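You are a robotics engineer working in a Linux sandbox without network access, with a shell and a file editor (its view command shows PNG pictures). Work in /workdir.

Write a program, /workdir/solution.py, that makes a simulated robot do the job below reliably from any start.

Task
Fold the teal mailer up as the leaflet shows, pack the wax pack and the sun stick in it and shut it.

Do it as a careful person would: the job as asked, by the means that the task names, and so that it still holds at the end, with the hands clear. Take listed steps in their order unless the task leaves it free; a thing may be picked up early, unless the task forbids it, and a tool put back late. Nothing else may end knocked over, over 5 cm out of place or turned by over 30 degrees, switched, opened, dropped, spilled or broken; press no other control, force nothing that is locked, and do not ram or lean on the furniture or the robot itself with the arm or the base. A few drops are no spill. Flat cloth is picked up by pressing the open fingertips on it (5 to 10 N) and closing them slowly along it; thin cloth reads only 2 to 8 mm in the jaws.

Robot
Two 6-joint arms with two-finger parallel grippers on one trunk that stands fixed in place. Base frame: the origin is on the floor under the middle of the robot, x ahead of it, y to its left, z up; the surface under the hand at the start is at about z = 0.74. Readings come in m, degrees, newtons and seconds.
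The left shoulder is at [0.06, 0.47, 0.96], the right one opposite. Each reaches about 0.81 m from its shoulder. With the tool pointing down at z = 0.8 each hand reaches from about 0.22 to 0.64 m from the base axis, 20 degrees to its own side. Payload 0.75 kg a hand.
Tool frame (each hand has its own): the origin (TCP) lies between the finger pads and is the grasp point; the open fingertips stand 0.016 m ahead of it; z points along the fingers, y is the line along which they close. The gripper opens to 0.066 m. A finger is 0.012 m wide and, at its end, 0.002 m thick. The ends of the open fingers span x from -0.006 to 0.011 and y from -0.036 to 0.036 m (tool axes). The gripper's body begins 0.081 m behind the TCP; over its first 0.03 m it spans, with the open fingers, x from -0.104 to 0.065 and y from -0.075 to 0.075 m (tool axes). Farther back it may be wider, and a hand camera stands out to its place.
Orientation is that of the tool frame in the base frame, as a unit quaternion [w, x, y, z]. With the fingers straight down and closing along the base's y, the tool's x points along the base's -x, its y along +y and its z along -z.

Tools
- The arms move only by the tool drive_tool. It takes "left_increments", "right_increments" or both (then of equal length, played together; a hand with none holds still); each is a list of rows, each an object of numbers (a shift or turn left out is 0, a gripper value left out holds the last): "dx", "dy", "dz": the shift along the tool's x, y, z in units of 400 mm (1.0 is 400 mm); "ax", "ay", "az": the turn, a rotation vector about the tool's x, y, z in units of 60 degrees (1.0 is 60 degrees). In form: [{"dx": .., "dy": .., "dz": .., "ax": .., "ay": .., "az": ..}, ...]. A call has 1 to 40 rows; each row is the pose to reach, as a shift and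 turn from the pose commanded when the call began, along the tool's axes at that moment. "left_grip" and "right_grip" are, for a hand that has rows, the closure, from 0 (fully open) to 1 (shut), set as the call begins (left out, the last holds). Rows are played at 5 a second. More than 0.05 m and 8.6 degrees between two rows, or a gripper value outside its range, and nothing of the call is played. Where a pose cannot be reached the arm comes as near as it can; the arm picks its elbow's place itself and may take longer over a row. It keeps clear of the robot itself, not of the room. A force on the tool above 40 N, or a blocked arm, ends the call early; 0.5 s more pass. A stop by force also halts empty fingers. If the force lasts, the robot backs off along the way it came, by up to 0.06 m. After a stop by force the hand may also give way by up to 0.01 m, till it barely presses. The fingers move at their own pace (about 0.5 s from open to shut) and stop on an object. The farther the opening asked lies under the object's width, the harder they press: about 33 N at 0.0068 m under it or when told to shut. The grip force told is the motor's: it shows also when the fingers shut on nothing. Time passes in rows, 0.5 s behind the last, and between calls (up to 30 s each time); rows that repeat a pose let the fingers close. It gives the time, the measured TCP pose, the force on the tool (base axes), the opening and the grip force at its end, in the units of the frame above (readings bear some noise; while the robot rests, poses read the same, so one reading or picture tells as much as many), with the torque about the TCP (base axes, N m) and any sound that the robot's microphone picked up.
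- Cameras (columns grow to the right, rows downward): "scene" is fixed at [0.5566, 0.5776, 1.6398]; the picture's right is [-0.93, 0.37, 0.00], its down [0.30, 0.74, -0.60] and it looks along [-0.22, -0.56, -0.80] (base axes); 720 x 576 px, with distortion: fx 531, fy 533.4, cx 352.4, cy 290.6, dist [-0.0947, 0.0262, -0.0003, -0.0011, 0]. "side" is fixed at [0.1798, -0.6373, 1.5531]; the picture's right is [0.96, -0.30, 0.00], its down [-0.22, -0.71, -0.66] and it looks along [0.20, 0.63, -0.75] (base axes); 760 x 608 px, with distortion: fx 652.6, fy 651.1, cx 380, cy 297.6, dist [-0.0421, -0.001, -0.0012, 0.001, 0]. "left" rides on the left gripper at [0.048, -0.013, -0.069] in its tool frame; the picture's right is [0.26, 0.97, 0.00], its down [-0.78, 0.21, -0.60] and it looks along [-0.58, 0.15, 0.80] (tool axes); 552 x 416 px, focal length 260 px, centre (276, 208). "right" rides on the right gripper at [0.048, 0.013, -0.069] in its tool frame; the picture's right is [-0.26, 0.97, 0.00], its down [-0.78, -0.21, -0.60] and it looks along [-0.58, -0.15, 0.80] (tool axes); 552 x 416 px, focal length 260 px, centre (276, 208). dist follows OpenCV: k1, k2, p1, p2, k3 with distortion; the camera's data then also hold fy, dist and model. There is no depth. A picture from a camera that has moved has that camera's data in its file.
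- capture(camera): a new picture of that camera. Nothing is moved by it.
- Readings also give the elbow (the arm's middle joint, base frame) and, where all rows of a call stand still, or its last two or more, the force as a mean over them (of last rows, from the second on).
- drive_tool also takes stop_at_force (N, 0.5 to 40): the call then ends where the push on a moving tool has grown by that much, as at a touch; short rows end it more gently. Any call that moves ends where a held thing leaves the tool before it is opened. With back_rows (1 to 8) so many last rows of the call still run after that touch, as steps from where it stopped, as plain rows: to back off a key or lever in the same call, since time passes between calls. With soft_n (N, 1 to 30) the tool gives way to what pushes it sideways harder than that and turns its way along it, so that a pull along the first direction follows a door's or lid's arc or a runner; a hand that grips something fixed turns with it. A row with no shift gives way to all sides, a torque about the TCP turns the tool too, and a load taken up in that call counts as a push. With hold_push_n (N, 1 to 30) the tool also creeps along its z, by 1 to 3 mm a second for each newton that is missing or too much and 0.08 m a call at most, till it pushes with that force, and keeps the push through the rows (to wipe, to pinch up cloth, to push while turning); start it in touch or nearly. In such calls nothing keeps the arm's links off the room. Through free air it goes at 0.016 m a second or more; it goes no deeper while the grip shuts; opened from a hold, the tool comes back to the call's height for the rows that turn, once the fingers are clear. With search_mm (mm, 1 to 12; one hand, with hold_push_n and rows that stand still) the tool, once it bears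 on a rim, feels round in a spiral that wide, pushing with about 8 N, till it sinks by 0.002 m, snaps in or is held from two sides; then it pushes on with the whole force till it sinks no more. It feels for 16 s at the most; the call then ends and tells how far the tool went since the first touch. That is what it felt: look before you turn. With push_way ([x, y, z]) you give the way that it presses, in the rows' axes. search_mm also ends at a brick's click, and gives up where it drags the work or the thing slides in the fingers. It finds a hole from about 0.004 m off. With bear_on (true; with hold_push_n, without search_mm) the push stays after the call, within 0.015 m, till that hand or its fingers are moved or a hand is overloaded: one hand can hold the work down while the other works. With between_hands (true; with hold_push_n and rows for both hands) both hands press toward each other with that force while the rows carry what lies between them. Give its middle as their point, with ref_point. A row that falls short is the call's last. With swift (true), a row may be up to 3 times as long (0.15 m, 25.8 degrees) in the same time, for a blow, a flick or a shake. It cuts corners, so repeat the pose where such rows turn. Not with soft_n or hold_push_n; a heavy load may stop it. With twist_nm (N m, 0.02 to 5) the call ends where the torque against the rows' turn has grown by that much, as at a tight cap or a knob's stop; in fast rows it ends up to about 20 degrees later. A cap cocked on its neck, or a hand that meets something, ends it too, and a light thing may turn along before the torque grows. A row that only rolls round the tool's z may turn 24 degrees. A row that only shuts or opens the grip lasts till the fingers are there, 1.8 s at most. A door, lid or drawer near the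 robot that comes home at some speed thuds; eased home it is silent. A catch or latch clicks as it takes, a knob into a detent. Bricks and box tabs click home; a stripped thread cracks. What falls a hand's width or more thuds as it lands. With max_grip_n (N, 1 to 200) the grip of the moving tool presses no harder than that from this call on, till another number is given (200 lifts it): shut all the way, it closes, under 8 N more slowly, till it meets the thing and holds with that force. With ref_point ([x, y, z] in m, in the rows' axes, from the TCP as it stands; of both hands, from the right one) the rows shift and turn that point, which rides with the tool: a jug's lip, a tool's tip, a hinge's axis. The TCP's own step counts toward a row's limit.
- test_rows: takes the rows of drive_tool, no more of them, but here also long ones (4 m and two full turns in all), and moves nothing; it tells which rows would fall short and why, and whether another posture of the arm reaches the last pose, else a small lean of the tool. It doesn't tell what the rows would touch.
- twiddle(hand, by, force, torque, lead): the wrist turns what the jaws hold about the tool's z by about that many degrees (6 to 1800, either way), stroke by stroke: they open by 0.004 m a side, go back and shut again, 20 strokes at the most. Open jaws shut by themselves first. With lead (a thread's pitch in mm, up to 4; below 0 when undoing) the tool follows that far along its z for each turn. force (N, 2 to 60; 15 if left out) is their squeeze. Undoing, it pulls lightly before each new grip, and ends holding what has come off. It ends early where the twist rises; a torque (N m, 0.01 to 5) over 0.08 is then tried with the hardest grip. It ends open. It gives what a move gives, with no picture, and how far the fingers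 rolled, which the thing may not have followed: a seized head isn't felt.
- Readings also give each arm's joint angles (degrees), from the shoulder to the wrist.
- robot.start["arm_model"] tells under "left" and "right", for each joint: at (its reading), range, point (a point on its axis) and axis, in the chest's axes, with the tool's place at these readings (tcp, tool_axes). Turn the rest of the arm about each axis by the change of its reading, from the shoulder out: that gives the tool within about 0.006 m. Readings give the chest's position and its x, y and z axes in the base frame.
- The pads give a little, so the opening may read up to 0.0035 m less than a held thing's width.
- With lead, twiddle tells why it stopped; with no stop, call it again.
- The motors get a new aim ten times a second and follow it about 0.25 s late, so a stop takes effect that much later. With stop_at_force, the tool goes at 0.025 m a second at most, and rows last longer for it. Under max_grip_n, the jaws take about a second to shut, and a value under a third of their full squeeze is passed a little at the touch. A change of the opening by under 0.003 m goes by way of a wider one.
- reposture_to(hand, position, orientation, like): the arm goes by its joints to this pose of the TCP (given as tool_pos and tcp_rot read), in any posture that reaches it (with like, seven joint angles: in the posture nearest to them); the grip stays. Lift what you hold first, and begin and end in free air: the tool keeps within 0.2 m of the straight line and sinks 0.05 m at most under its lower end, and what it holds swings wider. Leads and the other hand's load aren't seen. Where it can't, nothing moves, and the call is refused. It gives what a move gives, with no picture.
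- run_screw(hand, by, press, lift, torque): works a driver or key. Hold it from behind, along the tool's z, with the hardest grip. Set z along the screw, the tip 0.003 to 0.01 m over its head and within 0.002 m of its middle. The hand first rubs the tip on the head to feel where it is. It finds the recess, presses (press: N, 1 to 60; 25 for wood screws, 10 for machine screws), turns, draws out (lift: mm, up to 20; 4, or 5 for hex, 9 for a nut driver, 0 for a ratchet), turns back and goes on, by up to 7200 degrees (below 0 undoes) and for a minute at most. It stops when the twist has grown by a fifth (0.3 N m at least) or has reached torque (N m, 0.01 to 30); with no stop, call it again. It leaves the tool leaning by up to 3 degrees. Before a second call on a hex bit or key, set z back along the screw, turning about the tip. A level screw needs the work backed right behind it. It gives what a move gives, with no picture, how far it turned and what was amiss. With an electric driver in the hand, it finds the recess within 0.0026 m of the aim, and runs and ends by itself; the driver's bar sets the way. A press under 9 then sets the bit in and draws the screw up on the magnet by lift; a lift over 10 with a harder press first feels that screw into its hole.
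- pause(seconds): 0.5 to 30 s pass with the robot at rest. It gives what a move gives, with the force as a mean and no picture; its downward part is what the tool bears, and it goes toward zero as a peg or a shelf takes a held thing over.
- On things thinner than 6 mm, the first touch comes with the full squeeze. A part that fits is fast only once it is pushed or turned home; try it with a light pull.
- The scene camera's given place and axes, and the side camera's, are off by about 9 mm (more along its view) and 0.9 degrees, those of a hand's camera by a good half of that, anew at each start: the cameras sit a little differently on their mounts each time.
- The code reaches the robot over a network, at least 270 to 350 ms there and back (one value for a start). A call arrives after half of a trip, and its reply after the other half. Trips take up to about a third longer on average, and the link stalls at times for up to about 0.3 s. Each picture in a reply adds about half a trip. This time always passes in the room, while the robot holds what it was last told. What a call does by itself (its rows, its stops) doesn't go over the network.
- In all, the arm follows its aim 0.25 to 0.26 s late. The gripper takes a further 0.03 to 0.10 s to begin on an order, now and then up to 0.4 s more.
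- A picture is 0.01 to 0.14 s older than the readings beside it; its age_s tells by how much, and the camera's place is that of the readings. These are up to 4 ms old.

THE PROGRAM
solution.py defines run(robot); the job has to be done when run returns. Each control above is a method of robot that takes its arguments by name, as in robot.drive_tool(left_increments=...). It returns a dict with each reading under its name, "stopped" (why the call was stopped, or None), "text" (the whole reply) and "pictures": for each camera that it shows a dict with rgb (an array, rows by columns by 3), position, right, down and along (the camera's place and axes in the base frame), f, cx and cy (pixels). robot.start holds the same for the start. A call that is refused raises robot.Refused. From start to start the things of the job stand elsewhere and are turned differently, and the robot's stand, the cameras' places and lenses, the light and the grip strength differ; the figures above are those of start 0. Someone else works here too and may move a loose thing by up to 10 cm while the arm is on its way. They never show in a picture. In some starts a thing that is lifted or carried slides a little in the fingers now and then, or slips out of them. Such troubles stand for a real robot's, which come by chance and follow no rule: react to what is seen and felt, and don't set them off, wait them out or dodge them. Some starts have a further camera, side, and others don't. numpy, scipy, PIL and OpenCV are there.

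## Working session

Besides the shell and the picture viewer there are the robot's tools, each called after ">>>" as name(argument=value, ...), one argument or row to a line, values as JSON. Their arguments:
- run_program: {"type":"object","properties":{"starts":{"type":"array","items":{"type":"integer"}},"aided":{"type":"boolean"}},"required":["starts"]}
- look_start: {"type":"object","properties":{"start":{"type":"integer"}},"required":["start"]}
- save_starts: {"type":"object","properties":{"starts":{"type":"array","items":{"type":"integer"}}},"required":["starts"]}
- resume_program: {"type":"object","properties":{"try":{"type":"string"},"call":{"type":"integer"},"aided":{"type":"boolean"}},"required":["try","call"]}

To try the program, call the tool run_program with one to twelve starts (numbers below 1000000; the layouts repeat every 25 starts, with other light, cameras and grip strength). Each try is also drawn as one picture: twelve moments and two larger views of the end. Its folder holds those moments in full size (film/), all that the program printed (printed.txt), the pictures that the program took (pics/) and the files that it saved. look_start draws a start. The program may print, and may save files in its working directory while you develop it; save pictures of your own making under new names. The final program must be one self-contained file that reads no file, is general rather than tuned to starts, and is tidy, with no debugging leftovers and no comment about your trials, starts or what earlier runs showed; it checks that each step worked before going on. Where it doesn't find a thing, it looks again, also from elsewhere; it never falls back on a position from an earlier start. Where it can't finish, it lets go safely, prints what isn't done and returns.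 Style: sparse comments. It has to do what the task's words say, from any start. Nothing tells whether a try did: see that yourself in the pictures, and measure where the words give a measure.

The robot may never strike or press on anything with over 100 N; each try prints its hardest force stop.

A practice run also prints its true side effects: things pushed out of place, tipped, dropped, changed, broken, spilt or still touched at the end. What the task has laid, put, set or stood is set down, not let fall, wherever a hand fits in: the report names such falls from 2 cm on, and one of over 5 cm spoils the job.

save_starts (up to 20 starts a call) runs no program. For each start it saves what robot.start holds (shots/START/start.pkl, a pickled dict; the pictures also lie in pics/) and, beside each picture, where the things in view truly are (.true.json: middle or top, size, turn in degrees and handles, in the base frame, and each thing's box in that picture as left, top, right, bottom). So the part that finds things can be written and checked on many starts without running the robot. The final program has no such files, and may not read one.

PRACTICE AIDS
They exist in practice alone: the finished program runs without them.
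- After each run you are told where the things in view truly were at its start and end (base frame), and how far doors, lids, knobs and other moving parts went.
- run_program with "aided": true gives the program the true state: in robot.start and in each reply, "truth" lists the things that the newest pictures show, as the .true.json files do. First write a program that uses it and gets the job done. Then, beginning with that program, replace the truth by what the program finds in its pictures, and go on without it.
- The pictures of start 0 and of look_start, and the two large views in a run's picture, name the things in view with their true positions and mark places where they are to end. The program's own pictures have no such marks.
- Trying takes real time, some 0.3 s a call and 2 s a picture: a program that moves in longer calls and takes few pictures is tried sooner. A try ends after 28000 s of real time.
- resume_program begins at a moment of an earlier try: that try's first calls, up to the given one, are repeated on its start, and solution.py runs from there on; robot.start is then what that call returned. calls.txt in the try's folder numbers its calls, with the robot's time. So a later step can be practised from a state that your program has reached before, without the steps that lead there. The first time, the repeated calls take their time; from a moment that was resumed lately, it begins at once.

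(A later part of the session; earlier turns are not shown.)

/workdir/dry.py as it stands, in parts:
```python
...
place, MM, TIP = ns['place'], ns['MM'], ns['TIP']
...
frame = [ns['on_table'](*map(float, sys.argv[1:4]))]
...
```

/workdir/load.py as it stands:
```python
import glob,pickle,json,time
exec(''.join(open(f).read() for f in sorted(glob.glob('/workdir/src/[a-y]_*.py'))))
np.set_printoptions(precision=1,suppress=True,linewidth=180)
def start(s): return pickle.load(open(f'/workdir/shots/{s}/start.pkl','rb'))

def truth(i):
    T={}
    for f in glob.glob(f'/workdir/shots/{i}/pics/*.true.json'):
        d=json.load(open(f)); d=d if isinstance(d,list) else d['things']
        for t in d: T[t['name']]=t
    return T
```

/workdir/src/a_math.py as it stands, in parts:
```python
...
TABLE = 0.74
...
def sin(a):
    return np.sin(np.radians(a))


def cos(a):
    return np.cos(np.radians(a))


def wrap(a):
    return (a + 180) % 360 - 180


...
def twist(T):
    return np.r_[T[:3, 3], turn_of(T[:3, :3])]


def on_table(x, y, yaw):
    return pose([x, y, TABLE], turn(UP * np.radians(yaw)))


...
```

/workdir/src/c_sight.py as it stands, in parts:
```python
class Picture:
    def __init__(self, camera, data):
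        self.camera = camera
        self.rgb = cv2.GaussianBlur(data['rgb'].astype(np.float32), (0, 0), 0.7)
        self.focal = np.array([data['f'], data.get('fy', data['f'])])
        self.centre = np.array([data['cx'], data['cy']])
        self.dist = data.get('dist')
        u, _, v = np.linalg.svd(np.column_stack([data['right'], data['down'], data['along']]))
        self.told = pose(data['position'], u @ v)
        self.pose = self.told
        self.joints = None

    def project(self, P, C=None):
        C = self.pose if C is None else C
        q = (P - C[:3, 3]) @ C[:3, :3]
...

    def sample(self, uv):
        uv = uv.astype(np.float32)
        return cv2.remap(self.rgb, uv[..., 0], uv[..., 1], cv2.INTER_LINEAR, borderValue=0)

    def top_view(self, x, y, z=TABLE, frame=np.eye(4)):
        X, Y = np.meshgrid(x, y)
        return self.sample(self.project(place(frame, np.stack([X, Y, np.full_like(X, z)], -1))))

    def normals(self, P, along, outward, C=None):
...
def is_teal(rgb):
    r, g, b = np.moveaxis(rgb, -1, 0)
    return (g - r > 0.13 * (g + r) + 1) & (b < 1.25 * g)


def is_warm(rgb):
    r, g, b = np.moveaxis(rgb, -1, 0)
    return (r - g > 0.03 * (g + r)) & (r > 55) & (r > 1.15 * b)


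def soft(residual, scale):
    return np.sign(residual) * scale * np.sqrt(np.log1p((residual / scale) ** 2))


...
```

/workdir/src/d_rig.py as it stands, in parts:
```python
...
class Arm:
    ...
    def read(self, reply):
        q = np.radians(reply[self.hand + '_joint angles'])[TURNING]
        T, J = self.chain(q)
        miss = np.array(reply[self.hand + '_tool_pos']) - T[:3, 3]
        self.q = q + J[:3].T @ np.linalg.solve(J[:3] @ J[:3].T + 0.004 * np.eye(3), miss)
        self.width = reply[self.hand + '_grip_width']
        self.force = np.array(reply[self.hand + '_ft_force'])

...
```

```bash
cd /workdir; python3 - <<'E'
exec(open('load.py').read())
for s in range(25):
    T=truth(s); st=start(s)
    m=T['teal mailer']; w=T.get('wax pack'); u=T.get('sun stick')
    f=lambda t: 'None' if t is None else f"{t['centre'][0]*1000:4.0f} {t['centre'][1]*1000:5.0f} {t['yaw']:5.0f}"
    l=[t for n,t in T.items() if 'leaf' in n]
    print(s,'M',f"{m['centre'][0]*1000:4.0f} {m['centre'][1]*1000:5.0f} {wrap(m['yaw']+90):5.0f}",'| W',f(w),'| S',f(u),'| L',f(l[0]) if l else None,'|', 'side' if 'side' in st['pictures'] else '    ', np.round(st['pictures']['scene']['position'],2).tolist(), [n for n in T if not any(k in n for k in ('mailer','wax','sun','leaf'))])
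print(T['wax pack'],[t for n,t in T.items() if 'leaf' in n])
E
```

```text
0 M  407    59   -44 | W  388   375   141 | S  346  -319   -11 | L None | side [0.56, 0.58, 1.64] []
1 M  370  -109   107 | W  444   335  -148 | S  438  -315   163 | L None | side [0.15, 1.0, 1.58] []
2 M  382   -53    40 | W  500   311   104 | S  438  -300   175 | L None | side [0.18, -0.67, 1.34] []
3 M  505  -101  -175 | W  518   278   167 | S  471  -398   143 | L None | side [0.21, 0.51, 1.53] []
4 M  412  -113   130 | W  335   235  -107 | S  385  -329    43 | L None | side [0.12, -0.72, 1.4] []
5 M  370   -68    87 | W  306   371   125 | S  277  -331   130 | L None | side [0.12, -0.73, 1.38] []
6 M  370     3   -23 | W  418   376   -17 | S  482  -311   -20 | L None | side [0.16, 0.85, 1.8] []
7 M  373   -65    41 | W  264   235    61 | S  417  -315   -53 | L None | side [0.35, 0.76, 1.83] []
8 M  435   -75   117 | W  614   245  -149 | S  434  -280   159 | L None | side [0.03, 0.69, 1.67] []
9 M  384    20    40 | W  471   310   126 | S  416  -298   167 | L None | side [0.25, 1.05, 1.55] []
10 M  383    54  -109 | W  406   370    40 | S  439  -327   -51 | L None | side [0.28, -0.69, 1.43] []
11 M  347    -4   -41 | W  392   255    17 | S  348  -324   -96 | L None | side [0.22, 0.64, 1.39] []
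12 M  444   -90   147 | W  294   273    76 | S  488  -320  -138 | L None | side [0.14, 0.75, 1.34] []
13 M  379   -22    73 | W  382   299    40 | S  454  -309    84 | L None | side [0.26, -0.63, 1.46] []
14 M  352    82   -73 | W  597   216   174 | S  345  -287   -42 | L None | side [0.17, -0.73, 1.35] []
15 M  426  -102    58 | W  460   296    91 | S  370  -319  -164 | L None | side [0.21, -0.64, 1.48] []
16 M  385    22    47 | W  330   305   133 | S  367  -305   129 | L None | side [0.38, -0.64, 1.54] []
17 M  505   -22  -172 | W  457   368    24 | S  339  -350   -66 | L None | side [0.06, -0.97, 1.68] []
18 M  300     4   -13 | W  419   232  -165 | S  328  -272   -13 | L None | side [0.75, 0.48, 1.48] []
19 M  412   -60  -168 | W  317   288   150 | S  356  -314  -104 | L None | side [0.26, -0.56, 1.61] []
20 M  383   -73   -15 | W  322   274   -65 | S  463  -280   -32 | L None | side [0.14, 0.72, 1.33] []
21 M  343   -77   -13 | W  525   271   118 | S  588  -312   152 | L None | side [0.61, -1.05, 1.41] []
22 M  312   -22  -115 | W  495   284   -45 | S  473  -298   106 | L None | side [0.12, -0.87, 1.72] []
23 M  482   -38  -145 | W  367   355  -121 | S  364  -292   -38 | L None | side [0.78, 0.48, 1.58] []
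24 M  405  -140    44 | W  528   328   174 | S  331  -313    99 | L None | side [0.17, -1.06, 1.58] []
{'name': 'wax pack', 'centre': [0.528, 0.328, 0.75], 'size': [0.07, 0.048, 0.02], 'yaw': 174.0, 'tilt': 0, 'foot_top_z': [0.74, 0.76], 'box': [362, 203, 376, 224]} []
```

View /workdir/start0/pics/000_scene.png

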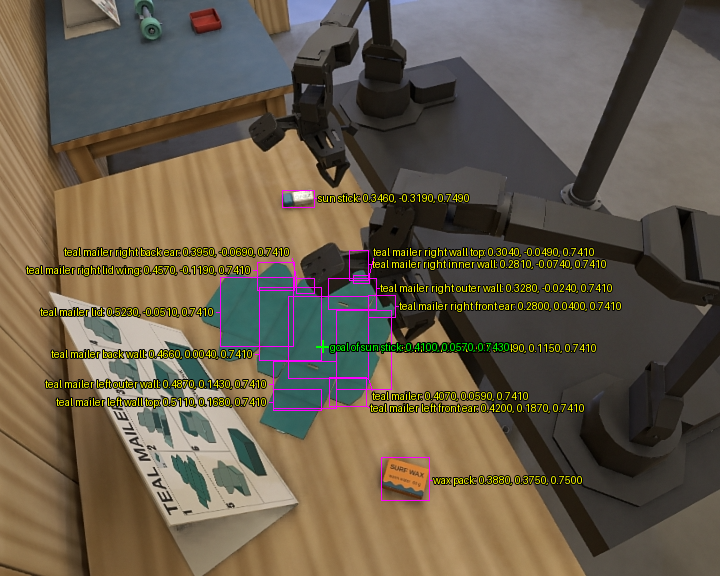

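```bash
cd /workdir; df -h . | tail -1; cat x8.py; grep -l "drag(" x*.py; grep -n "drag(" -B3 runs/014*/solution.py | tail -12; cat tmp/col.py | head -30; cat runs/043*/calls.txt | tail -5 | cut -c1-200
```

```text
/dev/vda        252G  1.8G   80G   3% /
def run(robot):
    rig, _ = restore(robot)
    F = true_frame(rig, ('left', 'scene'))
    A = (-90, 58, -90)
    def arc(t, y=68, r=45, n=3):
        return at(F, 'left', (49 + r * cos(t) + n * sin(t), y, 1.3 + r * sin(t) - n * cos(t)), (-90, 58, min(0, -90 + max(0, t - 15) * 1.2)), 33)
    rig.move(left=[at(F, 'left', (88, 145, 20), A, 33), at(F, 'left', (88, 135, 4), A, 33)]); rig.settle('left')
    rig.move(left=at(F, 'left', (88, 96, 3), A, 33), speed=30); show(rig, 'left', F, 33, 'under')
    rig.move(left=arc(20, 96), speed=30); show(rig, 'left', F, 33, 20)
    rig.move(left=arc(35, 96), speed=30); show(rig, 'left', F, 33, 35)
    rig.move(left=arc(35, 80), speed=30); show(rig, 'left', F, 33, 35)
    rig.move(left=arc(35, 60), speed=30); show(rig, 'left', F, 33, 35)
    for t in (60, 85):
        rig.move(left=[arc(t - 12, 60), arc(t, 60)], speed=30); show(rig, 'left', F, 33, t)
    print(np.degrees(rig.arms['left'].q), np.degrees(rig.arms['left'].aimed))
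x11.py
x7.py
663-FLAT = (-90, 40, 0)
664-def yaw_of(F):
665-    return np.degrees(np.arctan2(F[1, 0], F[0, 0]))
666:def drag(rig, F, x, y, centre=45):
--
697-    rig, _ = restore(robot)
698-    rig.grip(left=0, right=0)
699-    F = true_frame(rig)
700:    drag(rig, F, 370, 0); tell(rig, 'dragged', ('left',)); F = true_frame(rig, ('left', 'scene'))
exec(open('/workdir/load.py').read())
tint=lambda c: np.log((c[...,[0,2]]+4)/(c[...,1:2]+4))
T=[];S={'wax pack':[], 'sun stick':[], 'wood':[]}
for s in range(25):
    st=start(s); tr=truth(s)
    for cam in ('scene','side','left','right'):
        if cam not in st['pictures']: continue
        p=Picture(cam,st['pictures'][cam]); v=p.top_view(np.arange(.3,.56,.004),np.arange(-.45,.45,.004)); w=is_warm(v)
        if w.sum()<300: continue
        wood=np.median(tint(v[w]),0); lum=np.median(v[w][:,1]); d=tint(v[w])-wood
        S['wood'].append(np.r_[wood,np.percentile(d[:,0],[2,98]),np.percentile(d[:,1],[2,98]),lum/100])
        js=json.load(open(glob.glob(f'/workdir/shots/{s}/pics/*{cam}.true.json')[0])); js=js if isinstance(js,list) else js['things']
        for t in js:
            if t['name'] in S and cam in ('scene','left','right') :
                g=np.arange(-.07,.07,.00125); c=p.top_view(g,g,0.758,on_table(*t['centre'][:2],t['yaw'])@pose([0,0,-TABLE],np.eye(3)))
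                d=tint(c)-wood; im=np.dstack([128+250*d[...,1],128*c[...,1]/lum,128+250*d[...,0]])
                T.append((t['name'],np.vstack([np.uint8(c[...,::-1]),np.uint8(np.clip(im,0,255))])))
np.set_printoptions(precision=2); W=np.array(S['wood']); print(np.percentile(W,[0,10,50,90,100],axis=0))
rows=[]
for n in ('wax pack','sun stick'):
    L=[im for k,im in T if k==n]; print(n,len(L)); L=L[::max(1,len(L)//14)][:14]; rows.append(np.hstack(L+[L[0]*0]*(14-len(L))))
cv2.imwrite('/workdir/tmp/m.png',np.vstack(rows))
556 901.1 s capture
557 922.1 s pause
558 922.4 s capture
559 922.9 s capture
560 923.4 s capture
```

```bash
cd /workdir; ./mm.py 039 12 4 400 left,right,scene 14
```

```text
(no output)
```

View /workdir/tmp/m.png

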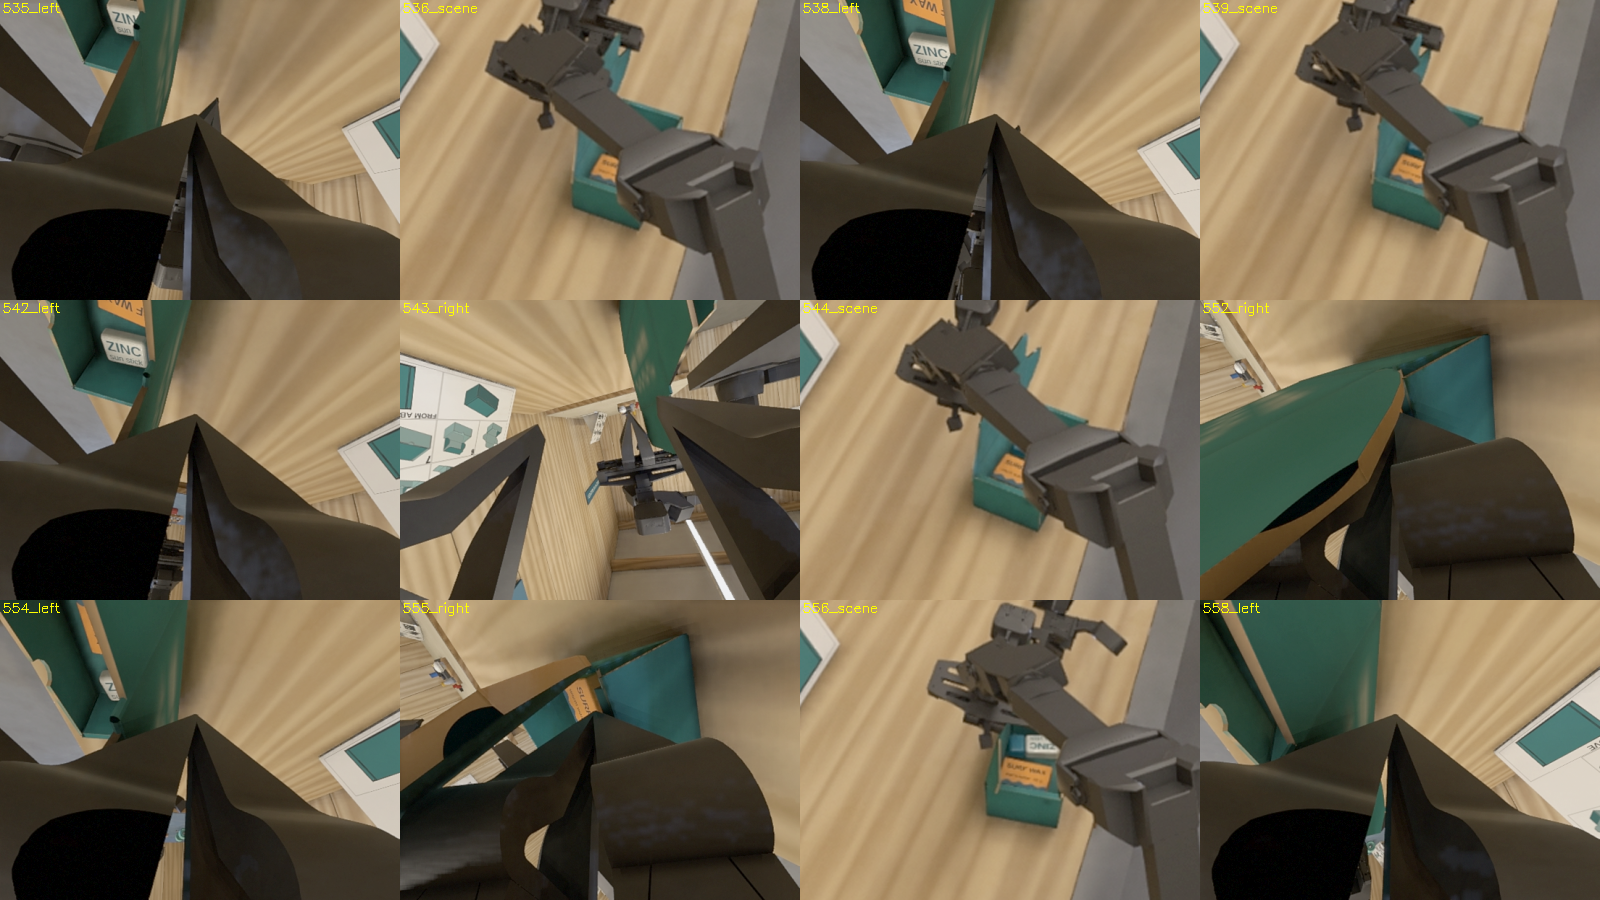

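```bash
cd /workdir; mkdir -p old/v1; cp -r src steps.py dev.py dry.py build.py old/v1/; mv x*.py old/v1/; git init -q . 2>/dev/null; printf 'runs\nshots\npics\ntmp\nold\nstart0\n*.pkl\n' > .gitignore
mv src/d_rig.py src/e_rig.py; rm src/e_survey.py
python3 - <<'E'
import re
s=open('/workdir/src/c_sight.py').read()
s=s.replace('''        self.joints = None

''','''        self.joints = None
        self.wood = None

''')
s=s.replace('''    def sample(self, uv):
        uv = uv.astype(np.float32)
        return cv2.remap(self.rgb, uv[..., 0], uv[..., 1], cv2.INTER_LINEAR, borderValue=0)

    def top_view(self, x, y, z=TABLE, frame=np.eye(4)):
        X, Y = np.meshgrid(x, y)
        return self.sample(self.project(place(frame, np.stack([X, Y, np.full_like(X, z)], -1))))
''','''    def sample(self, uv):
        uv = uv.astype(np.float32)
        return cv2.remap(self.rgb, uv[..., 0], uv[..., 1], cv2.INTER_LINEAR, borderValue=0)

    def top_view(self, x, y, z=TABLE):
        X, Y = np.meshgrid(x, y)
        return self.sample(self.project(np.stack([X, Y, np.full_like(X, z)], -1)))
''')
s=s.replace('''def soft(residual, scale):''','''def tint(rgb):
    """Redness, blueness and brightness on a logarithmic scale."""
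    r, g, b = np.log(np.moveaxis(rgb, -1, 0) + 4)
    return np.stack([r - g, b - g, g], -1)


def wood_tint(picture):
    view = picture.top_view(np.arange(0.3, 0.56, 4 * MM), np.arange(-0.45, 0.45, 4 * MM))
    return np.median(tint(view[is_warm(view)]), 0)


def colours(rgb, wood):
    """Masks of the colours that matter, told from the table's wood as this camera sees it."""
    red, blue, light = np.moveaxis(tint(rgb) - wood, -1, 0)
    lit = light > -1.3
    masks = {'orange': lit & (red > 0.17) & (blue < -0.1),
             'white': (light > -0.55) & (blue > 0.17) & (red > -0.35),
             'blue': (light > -1.6) & (blue > 0.55) & (red < -0.45),
             'wood': lit & (np.abs(red) < 0.15) & (np.abs(blue) < 0.15)}
    masks['teal'] = is_teal(rgb) & ~masks['blue']
    return {name: mask.astype(np.float32) for name, mask in masks.items()}


def soft(residual, scale):''')
open('/workdir/src/c_sight.py','w').write(s)
E
cat > src/d_things.py <<'E'
CELL = 4 * MM
TABLE_X, TABLE_Y = np.arange(0.1, 0.85, CELL), np.arange(-0.62, 0.62, CELL)


def find_leaflet(pictures):
    """Places on the table that the leaflet stands on or hides."""
    votes = 0
    for picture in pictures:
        seen = colours(picture.top_view(TABLE_X, TABLE_Y), picture.wood)
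        votes = votes + seen['white'] - seen['wood']
    mask = np.uint8((votes > 0) & (TABLE_X > 0.5))
    count, labels, stats, _ = cv2.connectedComponentsWithStats(cv2.morphologyEx(mask, cv2.MORPH_OPEN, np.ones((3, 3))))
    rows, cols = np.nonzero(np.isin(labels, [i for i in range(1, count) if stats[i, cv2.CC_STAT_AREA] > 400]))
    return np.c_[TABLE_X[cols], TABLE_Y[rows]]


def outline_score(picture, votes, polygons):
    """Sum of the votes inside the picture of these polygons."""
    uv = [picture.project(P) for P in polygons]
    low = np.maximum(np.min([p.min(0) for p in uv], 0), 0).astype(int)
    high = np.maximum(np.max([p.max(0) for p in uv], 0) + 2, 0).astype(int)
    window = votes[low[1]:high[1], low[0]:high[0]]
    if not window.size:
        return 0.0
    mask = np.zeros(window.shape, np.uint8)
    for p in uv:
        cv2.fillConvexPoly(mask, cv2.convexHull(np.int32((p - low) * 16)), 1, shift=4)
    return float(np.sum(window * mask))


def climb(score, v, steps, rounds):
    """Coordinate search for the best score, with ever finer steps."""
    v, best = np.array(v, float), score(v)
    for scale in 0.5 ** np.arange(rounds):
        for _ in range(12):
            before = best
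            for step in np.vstack([np.diag(steps), -np.diag(steps)]) * scale:
                if (trial := score(v + step)) > best:
                    v, best = v + step, trial
            if best == before:
                break
    return v, best


class Item:
    """A block, its top coloured in parts: (colour, from, to) along its length."""

    def __init__(self, name, size, parts):
        self.name, self.size, self.parts = name, np.array(size) * MM, parts
        self.corners = np.array([(x, y, z) for x in (-0.5, 0.5) for y in (-0.5, 0.5) for z in (0, 1)]) * self.size
        self.frame = None

    def patterns(self, yaw):
        x, y = np.meshgrid(*[np.arange(-15, 16) * CELL] * 2)
        u, v = x * cos(yaw) + y * sin(yaw), y * cos(yaw) - x * sin(yaw)
        out = np.maximum(np.abs(u) - self.size[0] / 2, np.abs(v) - self.size[1] / 2)
        masks = [(out < 0) & (u > a * self.size[0]) & (u < b * self.size[0]) for _, a, b in self.parts]
        masks.append((out > 6 * MM) & (out < 18 * MM))
        return [np.float32(mask / mask.sum()) for mask in masks]

    def search(self, picture):
        """Best match in a top view: score, x, y, yaw."""
        seen = colours(picture.top_view(TABLE_X, TABLE_Y, TABLE + self.size[2]), picture.wood)
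        layers = [seen[colour] for colour, *_ in self.parts]
        layers.append((1 + seen['wood'] + seen['teal']) / 2 - np.sum(layers, 0) / 2)
        found = []
        for yaw in range(0, 360, 10):
            score = np.prod([np.maximum(cv2.filter2D(layer, -1, pattern), 0) ** power for layer, pattern, power
                             in zip(layers, self.patterns(yaw), [1 / len(self.parts)] * len(self.parts) + [2])], 0)
            _, best, _, (col, row) = cv2.minMaxLoc(score)
            found.append((best, TABLE_X[col], TABLE_Y[row], yaw))
        return max(found)

    def find(self, pictures):
        """Sets the item's frame from the pictures; tells whether they show it."""
        match, *v = max(self.search(picture) for picture in pictures)
        self.match = match
        if match < 0.22:
            return False
        votes = []
        for picture in pictures:
            seen = colours(picture.rgb, picture.wood)
            votes.append(sum(seen[colour] for colour, *_ in self.parts) - seen['wood'] - seen['teal'])

        def score(v):
            block = [place(on_table(*v), self.corners)]
            return sum(outline_score(picture, vote, block) for picture, vote in zip(pictures, votes))
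        self.frame = on_table(*climb(score, v, (4 * MM, 4 * MM, 6), 4)[0])
        return True


def items():
    return [Item('sun stick', (74, 34, 18), [('white', -0.5, 0.2), ('blue', 0.2, 0.5)]),
            Item('wax pack', (70, 48, 20), [('orange', -0.5, 0.5)])]


E
cat > tmp/t1.py <<'E'
exec(open('/workdir/load.py').read())
import time
T=[];E=[]
for s in range(25):
    st=start(s); tr=truth(s); P={c:Picture(c,d) for c,d in st['pictures'].items()}
    for p in P.values(): p.wood=wood_tint(p)
    line=f'{s:2d}'
    for it in items():
        t=tr[it.name]
        for c,p in P.items():
            m,x,y,yaw=it.search(p); d=np.hypot(x-t['centre'][0],y-t['centre'][1])
            line+=f' {m:.2f}'+('+' if d<0.07 else ' ')
        t0=time.time(); ok=it.find([P['scene']]); dt=time.time()-t0
        if ok: line+=f" ({np.hypot(*(it.frame[:2,3]-t['centre'][:2]))/MM:3.0f} {wrap(2*(np.degrees(twist(it.frame)[5])-t['yaw']))/2:3.0f})"
        line+=' |'
    L=find_leaflet([P['scene'],P['side']]); L1=find_leaflet([P['scene']])
    f=lambda L:[int(1000*L[(L[:,1]>a)&(L[:,1]<b),0].min(initial=0.99)) for a,b in ((-.35,-.12),(-.12,.12),(.12,.35))]
    print(line,f(L),f(L1))
    v=np.uint8(P['scene'].top_view(TABLE_X,TABLE_Y)[...,::-1]).copy(); i=np.int32(np.round((L1-[TABLE_X[0],TABLE_Y[0]])/CELL)); v[i[:,1],i[:,0],1]//=3; T.append(v)
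print(list(P),dt)
T+=[T[0]*0]*2
cv2.imwrite('/workdir/tmp/m.png',np.vstack([np.hstack(T[i:i+9]) for i in range(0,27,9)]))
E
python3 tmp/t1.py
```

```text
 0 0.00  0.20+ 0.00  0.38+ | 0.77+ 0.04  0.88+ 0.00  ( 26  -1) | [990, 640, 584] [712, 608, 556]
 1 0.30+ 0.50+ 0.00  0.00  ( 37   6) | 0.69+ 0.00  0.08+ 0.61+ ( 20  -2) | [616, 636, 990] [616, 636, 676]
 2 0.89+ 0.00  0.00  0.73+ ( 12  -1) | 0.27  0.02  0.60+ 0.36  (420  55) | [990, 648, 636] [990, 648, 632]
 3 0.00  0.00  0.00  0.20+ | 0.80+ 0.00  0.44+ 0.11  ( 19   1) | [800, 800, 990] [780, 780, 990]
 4 0.64+ 0.00  0.00  0.00  (  7   3) | 0.64+ 0.00  0.83+ 0.88+ (  6  -0) | [668, 676, 696] [664, 676, 696]
 5 0.32+ 0.00  0.00  0.00  ( 14   0) | 0.81+ 0.00  0.87+ 0.78+ ( 36  14) | [628, 628, 628] [628, 628, 628]
 6 0.00  0.00  0.00  0.00  | 0.92+ 0.02  0.51+ 0.88+ (  9  -4) | [724, 724, 732] [724, 724, 732]
 7 0.00  0.15+ 0.00  0.60+ | 0.85+ 0.00  0.80+ 0.71+ ( 29   0) | [656, 640, 990] [652, 640, 990]
 8 0.27+ 0.00  0.00  0.00  ( 46  -4) | 0.64+ 0.00  0.00  0.63+ ( 37   4) | [776, 768, 768] [776, 768, 768]
 9 0.00  0.33+ 0.00  0.85+ | 0.68+ 0.11  0.89+ 0.86+ ( 29  -1) | [748, 672, 704] [692, 668, 704]
10 0.65+ 0.00  0.00  0.00  ( 12   0) | 0.24+ 0.01  0.75+ 0.81+ ( 42 -10) | [990, 672, 648] [990, 672, 644]
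11 0.00  0.14+ 0.00  0.43+ | 0.92+ 0.00  0.66+ 0.56+ (  7  -2) | [648, 648, 652] [640, 640, 648]
12 0.22+ 0.63+ 0.00+ 0.00  | 0.87+ 0.00  0.81+ 0.77+ ( 11   0) | [752, 708, 696] [756, 708, 696]
13 0.15+ 0.51+ 0.00  0.00  | 0.06  0.00  0.72+ 0.82+ | [692, 672, 672] [692, 672, 668]
14 0.50+ 0.24+ 0.00  0.36+ ( 14  -1) | 0.62+ 0.17  0.92+ 0.70+ ( 30   0) | [716, 700, 692] [716, 700, 692]
15 0.42+ 0.28+ 0.00  0.39+ ( 10   1) | 0.21+ 0.00  0.86+ 0.74+ | [720, 724, 728] [720, 720, 724]
16 0.14+ 0.00  0.00  0.00  | 0.89+ 0.07  0.84+ 0.83+ (  2  13) | [732, 708, 704] [732, 708, 704]
17 0.60+ 0.00  0.00  0.25+ ( 24  -3) | 0.28  0.00  0.66+ 0.90+ (222  78) | [672, 632, 990] [656, 632, 712]
18 0.00  0.14+ 0.00  0.00  | 0.77+ 0.15  0.77+ 0.68+ ( 23   1) | [990, 596, 592] [644, 596, 576]
19 0.39+ 0.00  0.00  0.00  (  2  -2) | 0.92+ 0.00  0.90+ 0.84+ (  9   2) | [712, 712, 720] [712, 712, 720]
20 0.28+ 0.20+ 0.00  0.00  ( 11 -10) | 0.77+ 0.00  0.79+ 0.73+ (  9   0) | [624, 644, 990] [628, 648, 990]
21 0.39+ 0.00  0.00  0.00  ( 24  -4) | 0.72+ 0.00  0.42+ 0.84+ ( 38   2) | [700, 676, 990] [700, 672, 696]
22 0.40+ 0.58+ 0.06+ 0.00  (  9   1) | 0.26+ 0.00  0.53  0.93+ (  8  87) | [680, 676, 990] [684, 676, 676]
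23 0.00  0.14+ 0.00  0.00  | 0.90+ 0.00  0.80+ 0.78+ ( 12   0) | [680, 668, 990] [680, 668, 990]
24 0.14+ 0.00  0.00  0.64+ | 0.50+ 0.00  0.18  0.85+ ( 35 -78) | [990, 668, 640] [990, 632, 600]
['scene', 'right', 'left', 'side'] 0.20535635948181152
```

View /workdir/tmp/m.png

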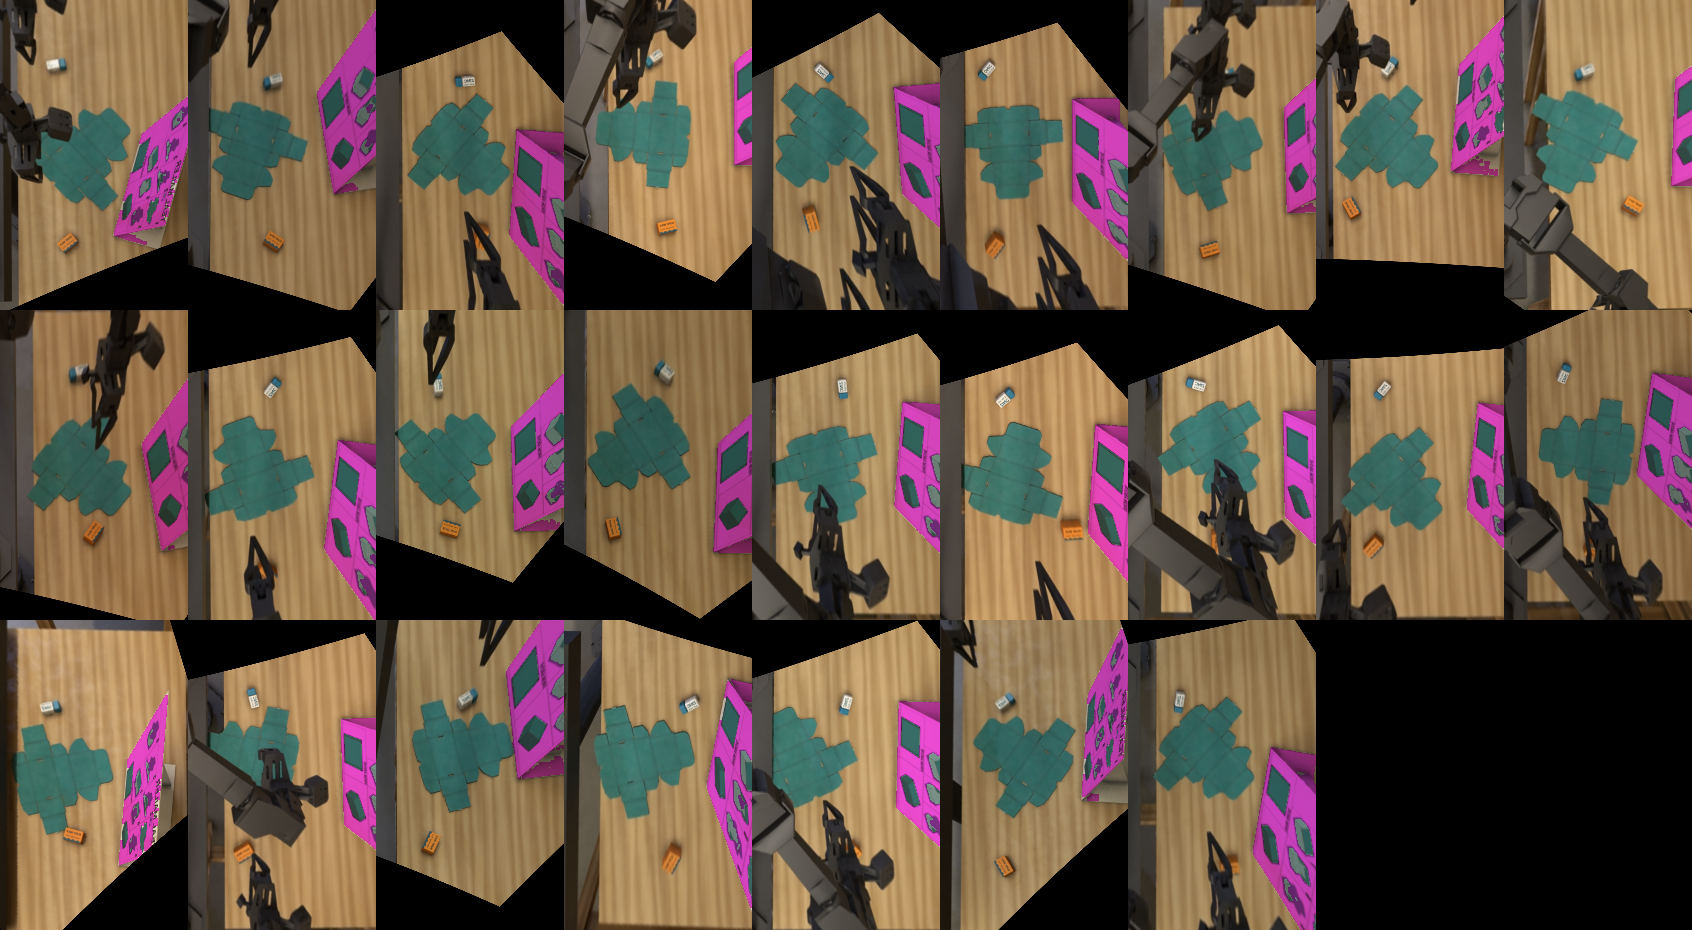

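```bash
cd /workdir; cat > tmp/t2.py <<'E'
exec(open('/workdir/load.py').read())
np.set_printoptions(precision=2)
S={'cap':[], 'white':[], 'orange':[], 'teal':[], 'stripe':[]}; false=[]
for s in range(25):
    st=start(s); tr=truth(s); P={c:Picture(c,d) for c,d in st['pictures'].items()}
    for c,p in P.items():
        p.wood=wood_tint(p)
        for it in items():
            t=tr[it.name]; m,x,y,yaw=it.search(p); d=np.hypot(x-t['centre'][0],y-t['centre'][1])
            if d>0.07 and m>0.1: false.append((s,c,it.name[:3],round(float(m),2),round(float(x),2),round(float(y),2)))
            if d<0.07 and m>0.12:
                F=on_table(x,y,yaw)
                def col(u0,u1):
                    U,V=np.meshgrid(np.linspace(u0,u1,6),np.linspace(-8,8,5)); return np.median((tint(p.sample(p.project(place(F,np.dstack([U,V,U*0+18])*MM))))-p.wood).reshape(-1,3),0)
                if it.name[0]=='s': S['cap'].append(col(21,31)); S['white'].append(col(-28,5))
                else: S['orange'].append(col(-25,25))
        v=p.top_view(np.arange(.3,.56,.004),np.arange(-.25,.25,.004)); w=is_teal(v)
        if w.sum()>300: S['teal'].append(np.median(tint(v[w])-p.wood,0))
for k,v in S.items():
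    if v: print(k,len(v)); print(np.percentile(v,[0,10,50,90,100],axis=0).T)
print(false)
E
python3 tmp/t2.py
```

```text
cap 40
[[-1.02 -0.99 -0.9  -0.76 -0.62]
 [ 0.49  0.5   0.54  0.56  0.59]
 [-0.26 -0.22 -0.15 -0.07 -0.  ]]
white 40
[[-0.21 -0.21 -0.19 -0.17 -0.15]
 [ 0.28  0.29  0.31  0.32  0.33]
 [ 0.21  0.26  0.34  0.41  0.46]]
orange 65
[[ 0.16  0.26  0.28  0.31  0.33]
 [-0.66 -0.6  -0.49 -0.37 -0.02]
 [-1.3  -0.22 -0.11 -0.03  0.02]]
teal 98
[[-0.84 -0.83 -0.81 -0.8  -0.78]
 [ 0.28  0.3   0.32  0.33  0.34]
 [-0.28 -0.25 -0.21 -0.18 -0.16]]
[(2, 'scene', 'wax', 0.27, 0.71, 0.6), (2, 'side', 'wax', 0.36, 0.52, 0.24), (3, 'side', 'wax', 0.11, 0.85, 0.62), (9, 'right', 'wax', 0.11, 0.62, -0.62), (14, 'right', 'wax', 0.17, 0.43, -0.61), (17, 'scene', 'wax', 0.28, 0.38, 0.62), (18, 'right', 'wax', 0.15, 0.4, -0.62), (22, 'left', 'wax', 0.53, 0.43, 0.26), (24, 'left', 'wax', 0.18, 0.48, 0.27)]
```

```bash
cd /workdir; for r in 019 024 034; do echo "== $r"; grep -h '^\[' runs/$r*/printed.txt | cut -c1-120 | awk 'NR<=34'; done
```

```text
== 019
[58] cranked: lw=33 | (array([372.,   7., 742.]), -8.0, 0) 
[60] released: lw=12 | (array([373.,   7., 742.]), -8.0, 0) 
[72] under: B=2 lw=26 | (array([372.,   7., 741.]), -9.0, 0) 
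[74] 30: B=23 Lid=5 lw=20 | (array([372.,   7., 741.]), -8.0, 0) 
[76] 75: B=70 Lid=5 lw=15 | (array([372.,   7., 741.]), -8.0, 0) 
[79] back: B=31 Lid=1 lw=14 | (array([372.,   7., 741.]), -8.0, 0) 
[86] in: B=30 Lid=1 lw=14 rt=1 | (array([372.,   7., 742.]), -8.0, 0) 
[89] 75: B=71 Lid=3 lw=15 ro=1 rt=2 | (array([372.,   7., 746.]), -8.0, 2) 
[92] 120: Lid=4 lw=14 rfe=1 rt=1 | (array([371.,   7., 742.]), -8.0, 0) 
[95] 148: Lid=15 lw=14 rfe=1 rbe=-7 rt=1 | (array([370.,   7., 741.]), -8.0, 0) 
[98] 155: Lid=18 Tk=-1 lw=14 rfe=1 rbe=-21 rt=1 | (array([370.,   7., 741.]), -8.0, 0) 
[102] back: Lid=6 lbe=-7 lw=11 rfe=1 rbe=-7 rt=1 | (array([370.,   7., 742.]), -8.0, 0) 
[122] cranked: B=77 lfe=60 lbe=-7 lt=1 lw=11 rfe=1 rbe=-7 rt=1 | (array([397.,   3., 742.]), -2.0, 0) 
[124] released: B=77 lfe=28 lbe=-7 lt=1 lw=11 rfe=1 rbe=-7 rt=1 | (array([397.,   3., 742.]), -2.0, 0) 
[133] under: F=3 B=71 Lid=6 lfe=32 lt=1 rbe=-7 ro=1 rt=1 rw=-2 | (array([410.,  -6., 743.]), 8.0, 1) 
[135] 30: F=4 B=75 Lid=6 lfe=32 lt=1 rfe=4 rbe=-6 ro=5 rt=1 rw=-2 | (array([409.,  -7., 749.]), 12.0, 5) 
[137] 75: F=6 B=76 Lid=6 lfe=30 lt=1 rfe=1 rbe=-6 ro=7 rt=1 ri=1 rw=-2 | (array([422.,  -7., 759.]), 6.0, 9) 
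[140] back: F=2 B=75 Lid=6 lfe=30 lt=1 rfe=1 rbe=-5 ro=2 rt=1 ri=1 rw=-2 | (array([411.,  -7., 750.]), 14.0, 7) 
[147] in: F=1 lfe=29 lbe=-7 lt=1 rfe=1 rbe=-5 ro=2 rt=1 ri=1 rw=-2 | (array([407., -18., 753.]), 17.0, 5) 
[150] 75: F=1 lfe=29 lbe=-7 rfe=1 rbe=-5 ro=6 rt=4 ri=3 rw=-2 | (array([424., -16., 770.]), 10.0, 13) 
[153] 120: F=1 lfe=29 lbe=-7 rfe=1 rbe=-5 ro=6 rt=4 ri=3 rw=-1 | (array([442., -12., 768.]), 2.0, 12) 
[156] 148: F=1 lfe=29 lbe=-7 rfe=1 rbe=-5 ro=4 rt=2 ri=1 rw=-1 | (array([451., -11., 758.]), -1.0, 8) 
[159] 155: F=1 lfe=29 lbe=-7 rfe=1 rbe=-5 ro=3 rt=1 ri=1 rw=-1 | (array([453., -10., 753.]), -2.0, 6) 
[163] back: B=74 lfe=29 lbe=-7 rfe=1 rbe=-5 rt=1 ri=1 rw=-1 | (array([419., -13., 741.]), 12.0, 0) 
== 024
[135] under: F=2 B=77 Lid=6 lfe=27 lbe=-7 lt=1 rbe=-7 rt=1 | (array([397.,   4., 741.]), -2.0, 0) 
[137] 30: F=19 B=77 Lid=6 lfe=31 lbe=-7 lt=1 rbe=-7 rt=1 | (array([397.,   4., 741.]), -2.0, 0) 
[139] 62: F=50 B=77 Lid=6 lfe=33 lbe=-7 lt=1 rbe=-7 rt=1 | (array([397.,   4., 741.]), -2.0, 0) 
[142] back: F=25 B=77 Lid=6 lfe=27 lbe=-7 lt=1 rbe=-7 rt=1 | (array([397.,   4., 741.]), -2.0, 0) 
[157] 60: F=50 B=75 Lid=6 lfe=15 lbe=-7 rbe=-7 rt=1 rw=-1 | (array([404.,  -2., 741.]), -3.0, 0) 
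[160] 120: F=112 B=75 Lid=6 lfe=15 lbe=-7 lo=-4 rbe=-7 ro=1 rt=1 rw=-1 | (array([404.,  -2., 743.]), -4.0, 1) 
[163] 146: F=137 B=75 Lid=6 lfe=-2 lbe=-7 rfe=-3 rbe=-7 rt=1 rw=-1 | (array([405.,  -2., 741.]), -4.0, 0) 
[166] 150: F=141 B=75 Lid=6 lfe=-10 lbe=-7 rfe=-9 rbe=-7 rt=1 rw=-1 | (array([406.,  -2., 741.]), -4.0, 0) 
[170] back: F=81 B=75 Lid=6 lfe=-2 lw=11 rfe=-1 rbe=-7 rt=1 rw=-1 | (array([406.,  -2., 742.]), -4.0, 0) 
== 034
[239] 95: F=68 B=70 lfe=87 lbe=92 lt=1 rfe=-1 rbe=96 rt=1 rw=-1 | (array([406.,  -1., 741.]), -4.0, 0) 
[242] 140: F=68 B=68 Lid=6 lfe=87 lbe=92 lt=1 rfe=-1 rbe=146 rt=1 rw=-1 | (array([406.,  -1., 741.]), -4.0, 0) 
[245] 170: F=68 B=57 Lid=6 lfe=87 lbe=92 lt=1 rfe=-1 rbe=172 rt=1 rw=-1 | (array([406.,  -1., 741.]), -4.0, 0) 
[248] out: F=68 B=62 Lid=6 lfe=87 lbe=92 lt=1 rfe=-1 rbe=93 rt=1 rw=-1 | (array([407.,  -1., 741.]), -4.0, 0) 
[255] 95: F=86 B=62 lfe=87 lbe=92 lt=1 rfe=103 rbe=93 rt=1 rw=-1 | (array([407.,  -1., 741.]), -4.0, 0) 
[258] 140: F=76 B=62 Lid=6 lfe=87 lbe=92 lt=1 rfe=139 rbe=93 rt=1 | (array([407.,  -1., 741.]), -4.0, 0) 
[261] 163: F=71 B=62 Lid=6 lfe=87 lbe=92 lt=1 rfe=155 rbe=93 rt=1 | (array([407.,  -1., 741.]), -4.0, 0) 
[264] out: F=69 B=62 Lid=6 lfe=87 lbe=92 lt=1 lw=11 rfe=84 rbe=93 rt=1 | (array([407.,  -1., 741.]), -4.0, 0) 
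[279] clamped: F=90 B=66 Lid=6 lfe=87 lbe=92 lt=1 lw=11 rfe=84 rbe=93 rt=1 | (array([389.,  -1., 742.]), -5.0, 0) 
[281] pressed: F=90 B=66 Lid=6 lfe=87 lbe=92 lt=1 lw=11 rfe=84 rbe=93 rt=1 | (array([389.,  -1., 741.]), -5.0, 0) 
[289] cranked: F=90 B=66 lfe=87 lbe=92 lt=1 rfe=84 rbe=93 rt=14 ri=33 rw=-1 | (array([389.,   0., 741.]), -4.0, 0) 
[292] (15, 72, 45): F=90 B=66 lfe=87 lbe=92 lt=1 rfe=84 rbe=93 ro=4 rt=13 ri=74 rw=-1 | (array([389.,   0., 741.]), -4.0
[295] (78, 78, 42): F=90 B=66 Lid=6 lfe=87 lbe=92 lt=1 lw=11 rfe=84 rbe=93 ro=3 rw=-1 | (array([389.,   0., 742.]), -4.0
[298] released: F=90 B=66 Lid=6 lfe=87 lbe=92 lt=1 rfe=84 rbe=93 ri=40 rw=-1 | (array([390.,  -1., 742.]), -4.0, 0) 
[307] nudge: F=90 B=85 Lid=6 lfe=87 lbe=92 rfe=84 rbe=93 ro=3 ri=40 rw=2 | (array([390.,  -1., 742.]), -4.0, 0) 
[311] nudge: F=90 B=88 Lid=6 lfe=87 lbe=92 rfe=84 rbe=93 ro=3 ri=40 rw=2 | (array([390.,  -1., 742.]), -4.0, 0) 
[314] nudged: F=90 B=84 Lid=6 lfe=87 lbe=92 lt=1 li=1 lw=11 rfe=84 rbe=93 ri=40 | (array([390.,  -1., 742.]), -4.0, 0) 
[317] before: F=90 B=83 Lid=6 lfe=87 lbe=92 lt=1 lw=11 rfe=84 ro=3 ri=40 | (array([390.,  -1., 742.]), -4.0, 0) 
[320] (90, 55, 40): F=90 B=83 Lid=6 lfe=87 lbe=92 rfe=84 rbe=93 ro=15 rt=1 ri=40 rw=1 | (array([390.,  -2., 742.]), -4.0
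[323] (90, 95, 40): F=90 B=83 Lid=6 lfe=87 lbe=92 rfe=84 rbe=93 ro=15 rt=1 ri=40 rw=1 | (array([390.,  -2., 742.]), -4.0
[326] (90, 125, 45): F=90 B=83 Lid=6 lfe=87 lbe=92 rfe=84 rbe=93 ro=15 rt=1 ri=40 rw=1 | (array([390.,  -2., 742.]), -4.
[333] w16: F=90 B=83 Lid=6 lfe=87 lbe=92 rfe=86 rbe=93 ro=15 rt=1 ri=40 rw=1 | (array([390.,  -2., 742.]), -4.0, 0) 
[336] shut: F=90 B=83 Lid=6 lfe=87 lbe=92 rfe=87 rbe=92 ro=15 rt=1 ri=40 rw=1 | (array([390.,  -2., 742.]), -4.0, 0) 
[338] z30: F=90 B=83 Lid=6 lfe=87 lbe=92 rfe=89 rbe=95 ro=15 rt=1 ri=40 rw=1 | (array([390.,  -2., 741.]), -4.0, 0) 
[340] z24: F=93 B=83 Lid=6 lfe=87 lbe=92 rfe=86 rbe=94 ro=14 rt=1 ri=40 rw=1 | (array([390.,  -2., 741.]), -4.0, 0) 
[342] hard: F=93 B=83 Lid=6 lfe=87 lbe=92 rfe=87 rbe=94 ro=14 rt=1 ri=40 rw=1 | (array([390.,  -2., 741.]), -4.0, 0) 
[344] open: F=91 B=84 Lid=6 lfe=87 lbe=92 rfe=84 rbe=104 ro=14 rt=1 ri=40 rw=1 | (array([390.,  -2., 742.]), -4.0, 0) 
[347] done: F=90 B=83 Lid=6 lfe=87 lbe=92 lw=11 rfe=84 ro=14 rt=1 ri=40 rw=1 | (array([390.,  -2., 742.]), -4.0, 0) 
```

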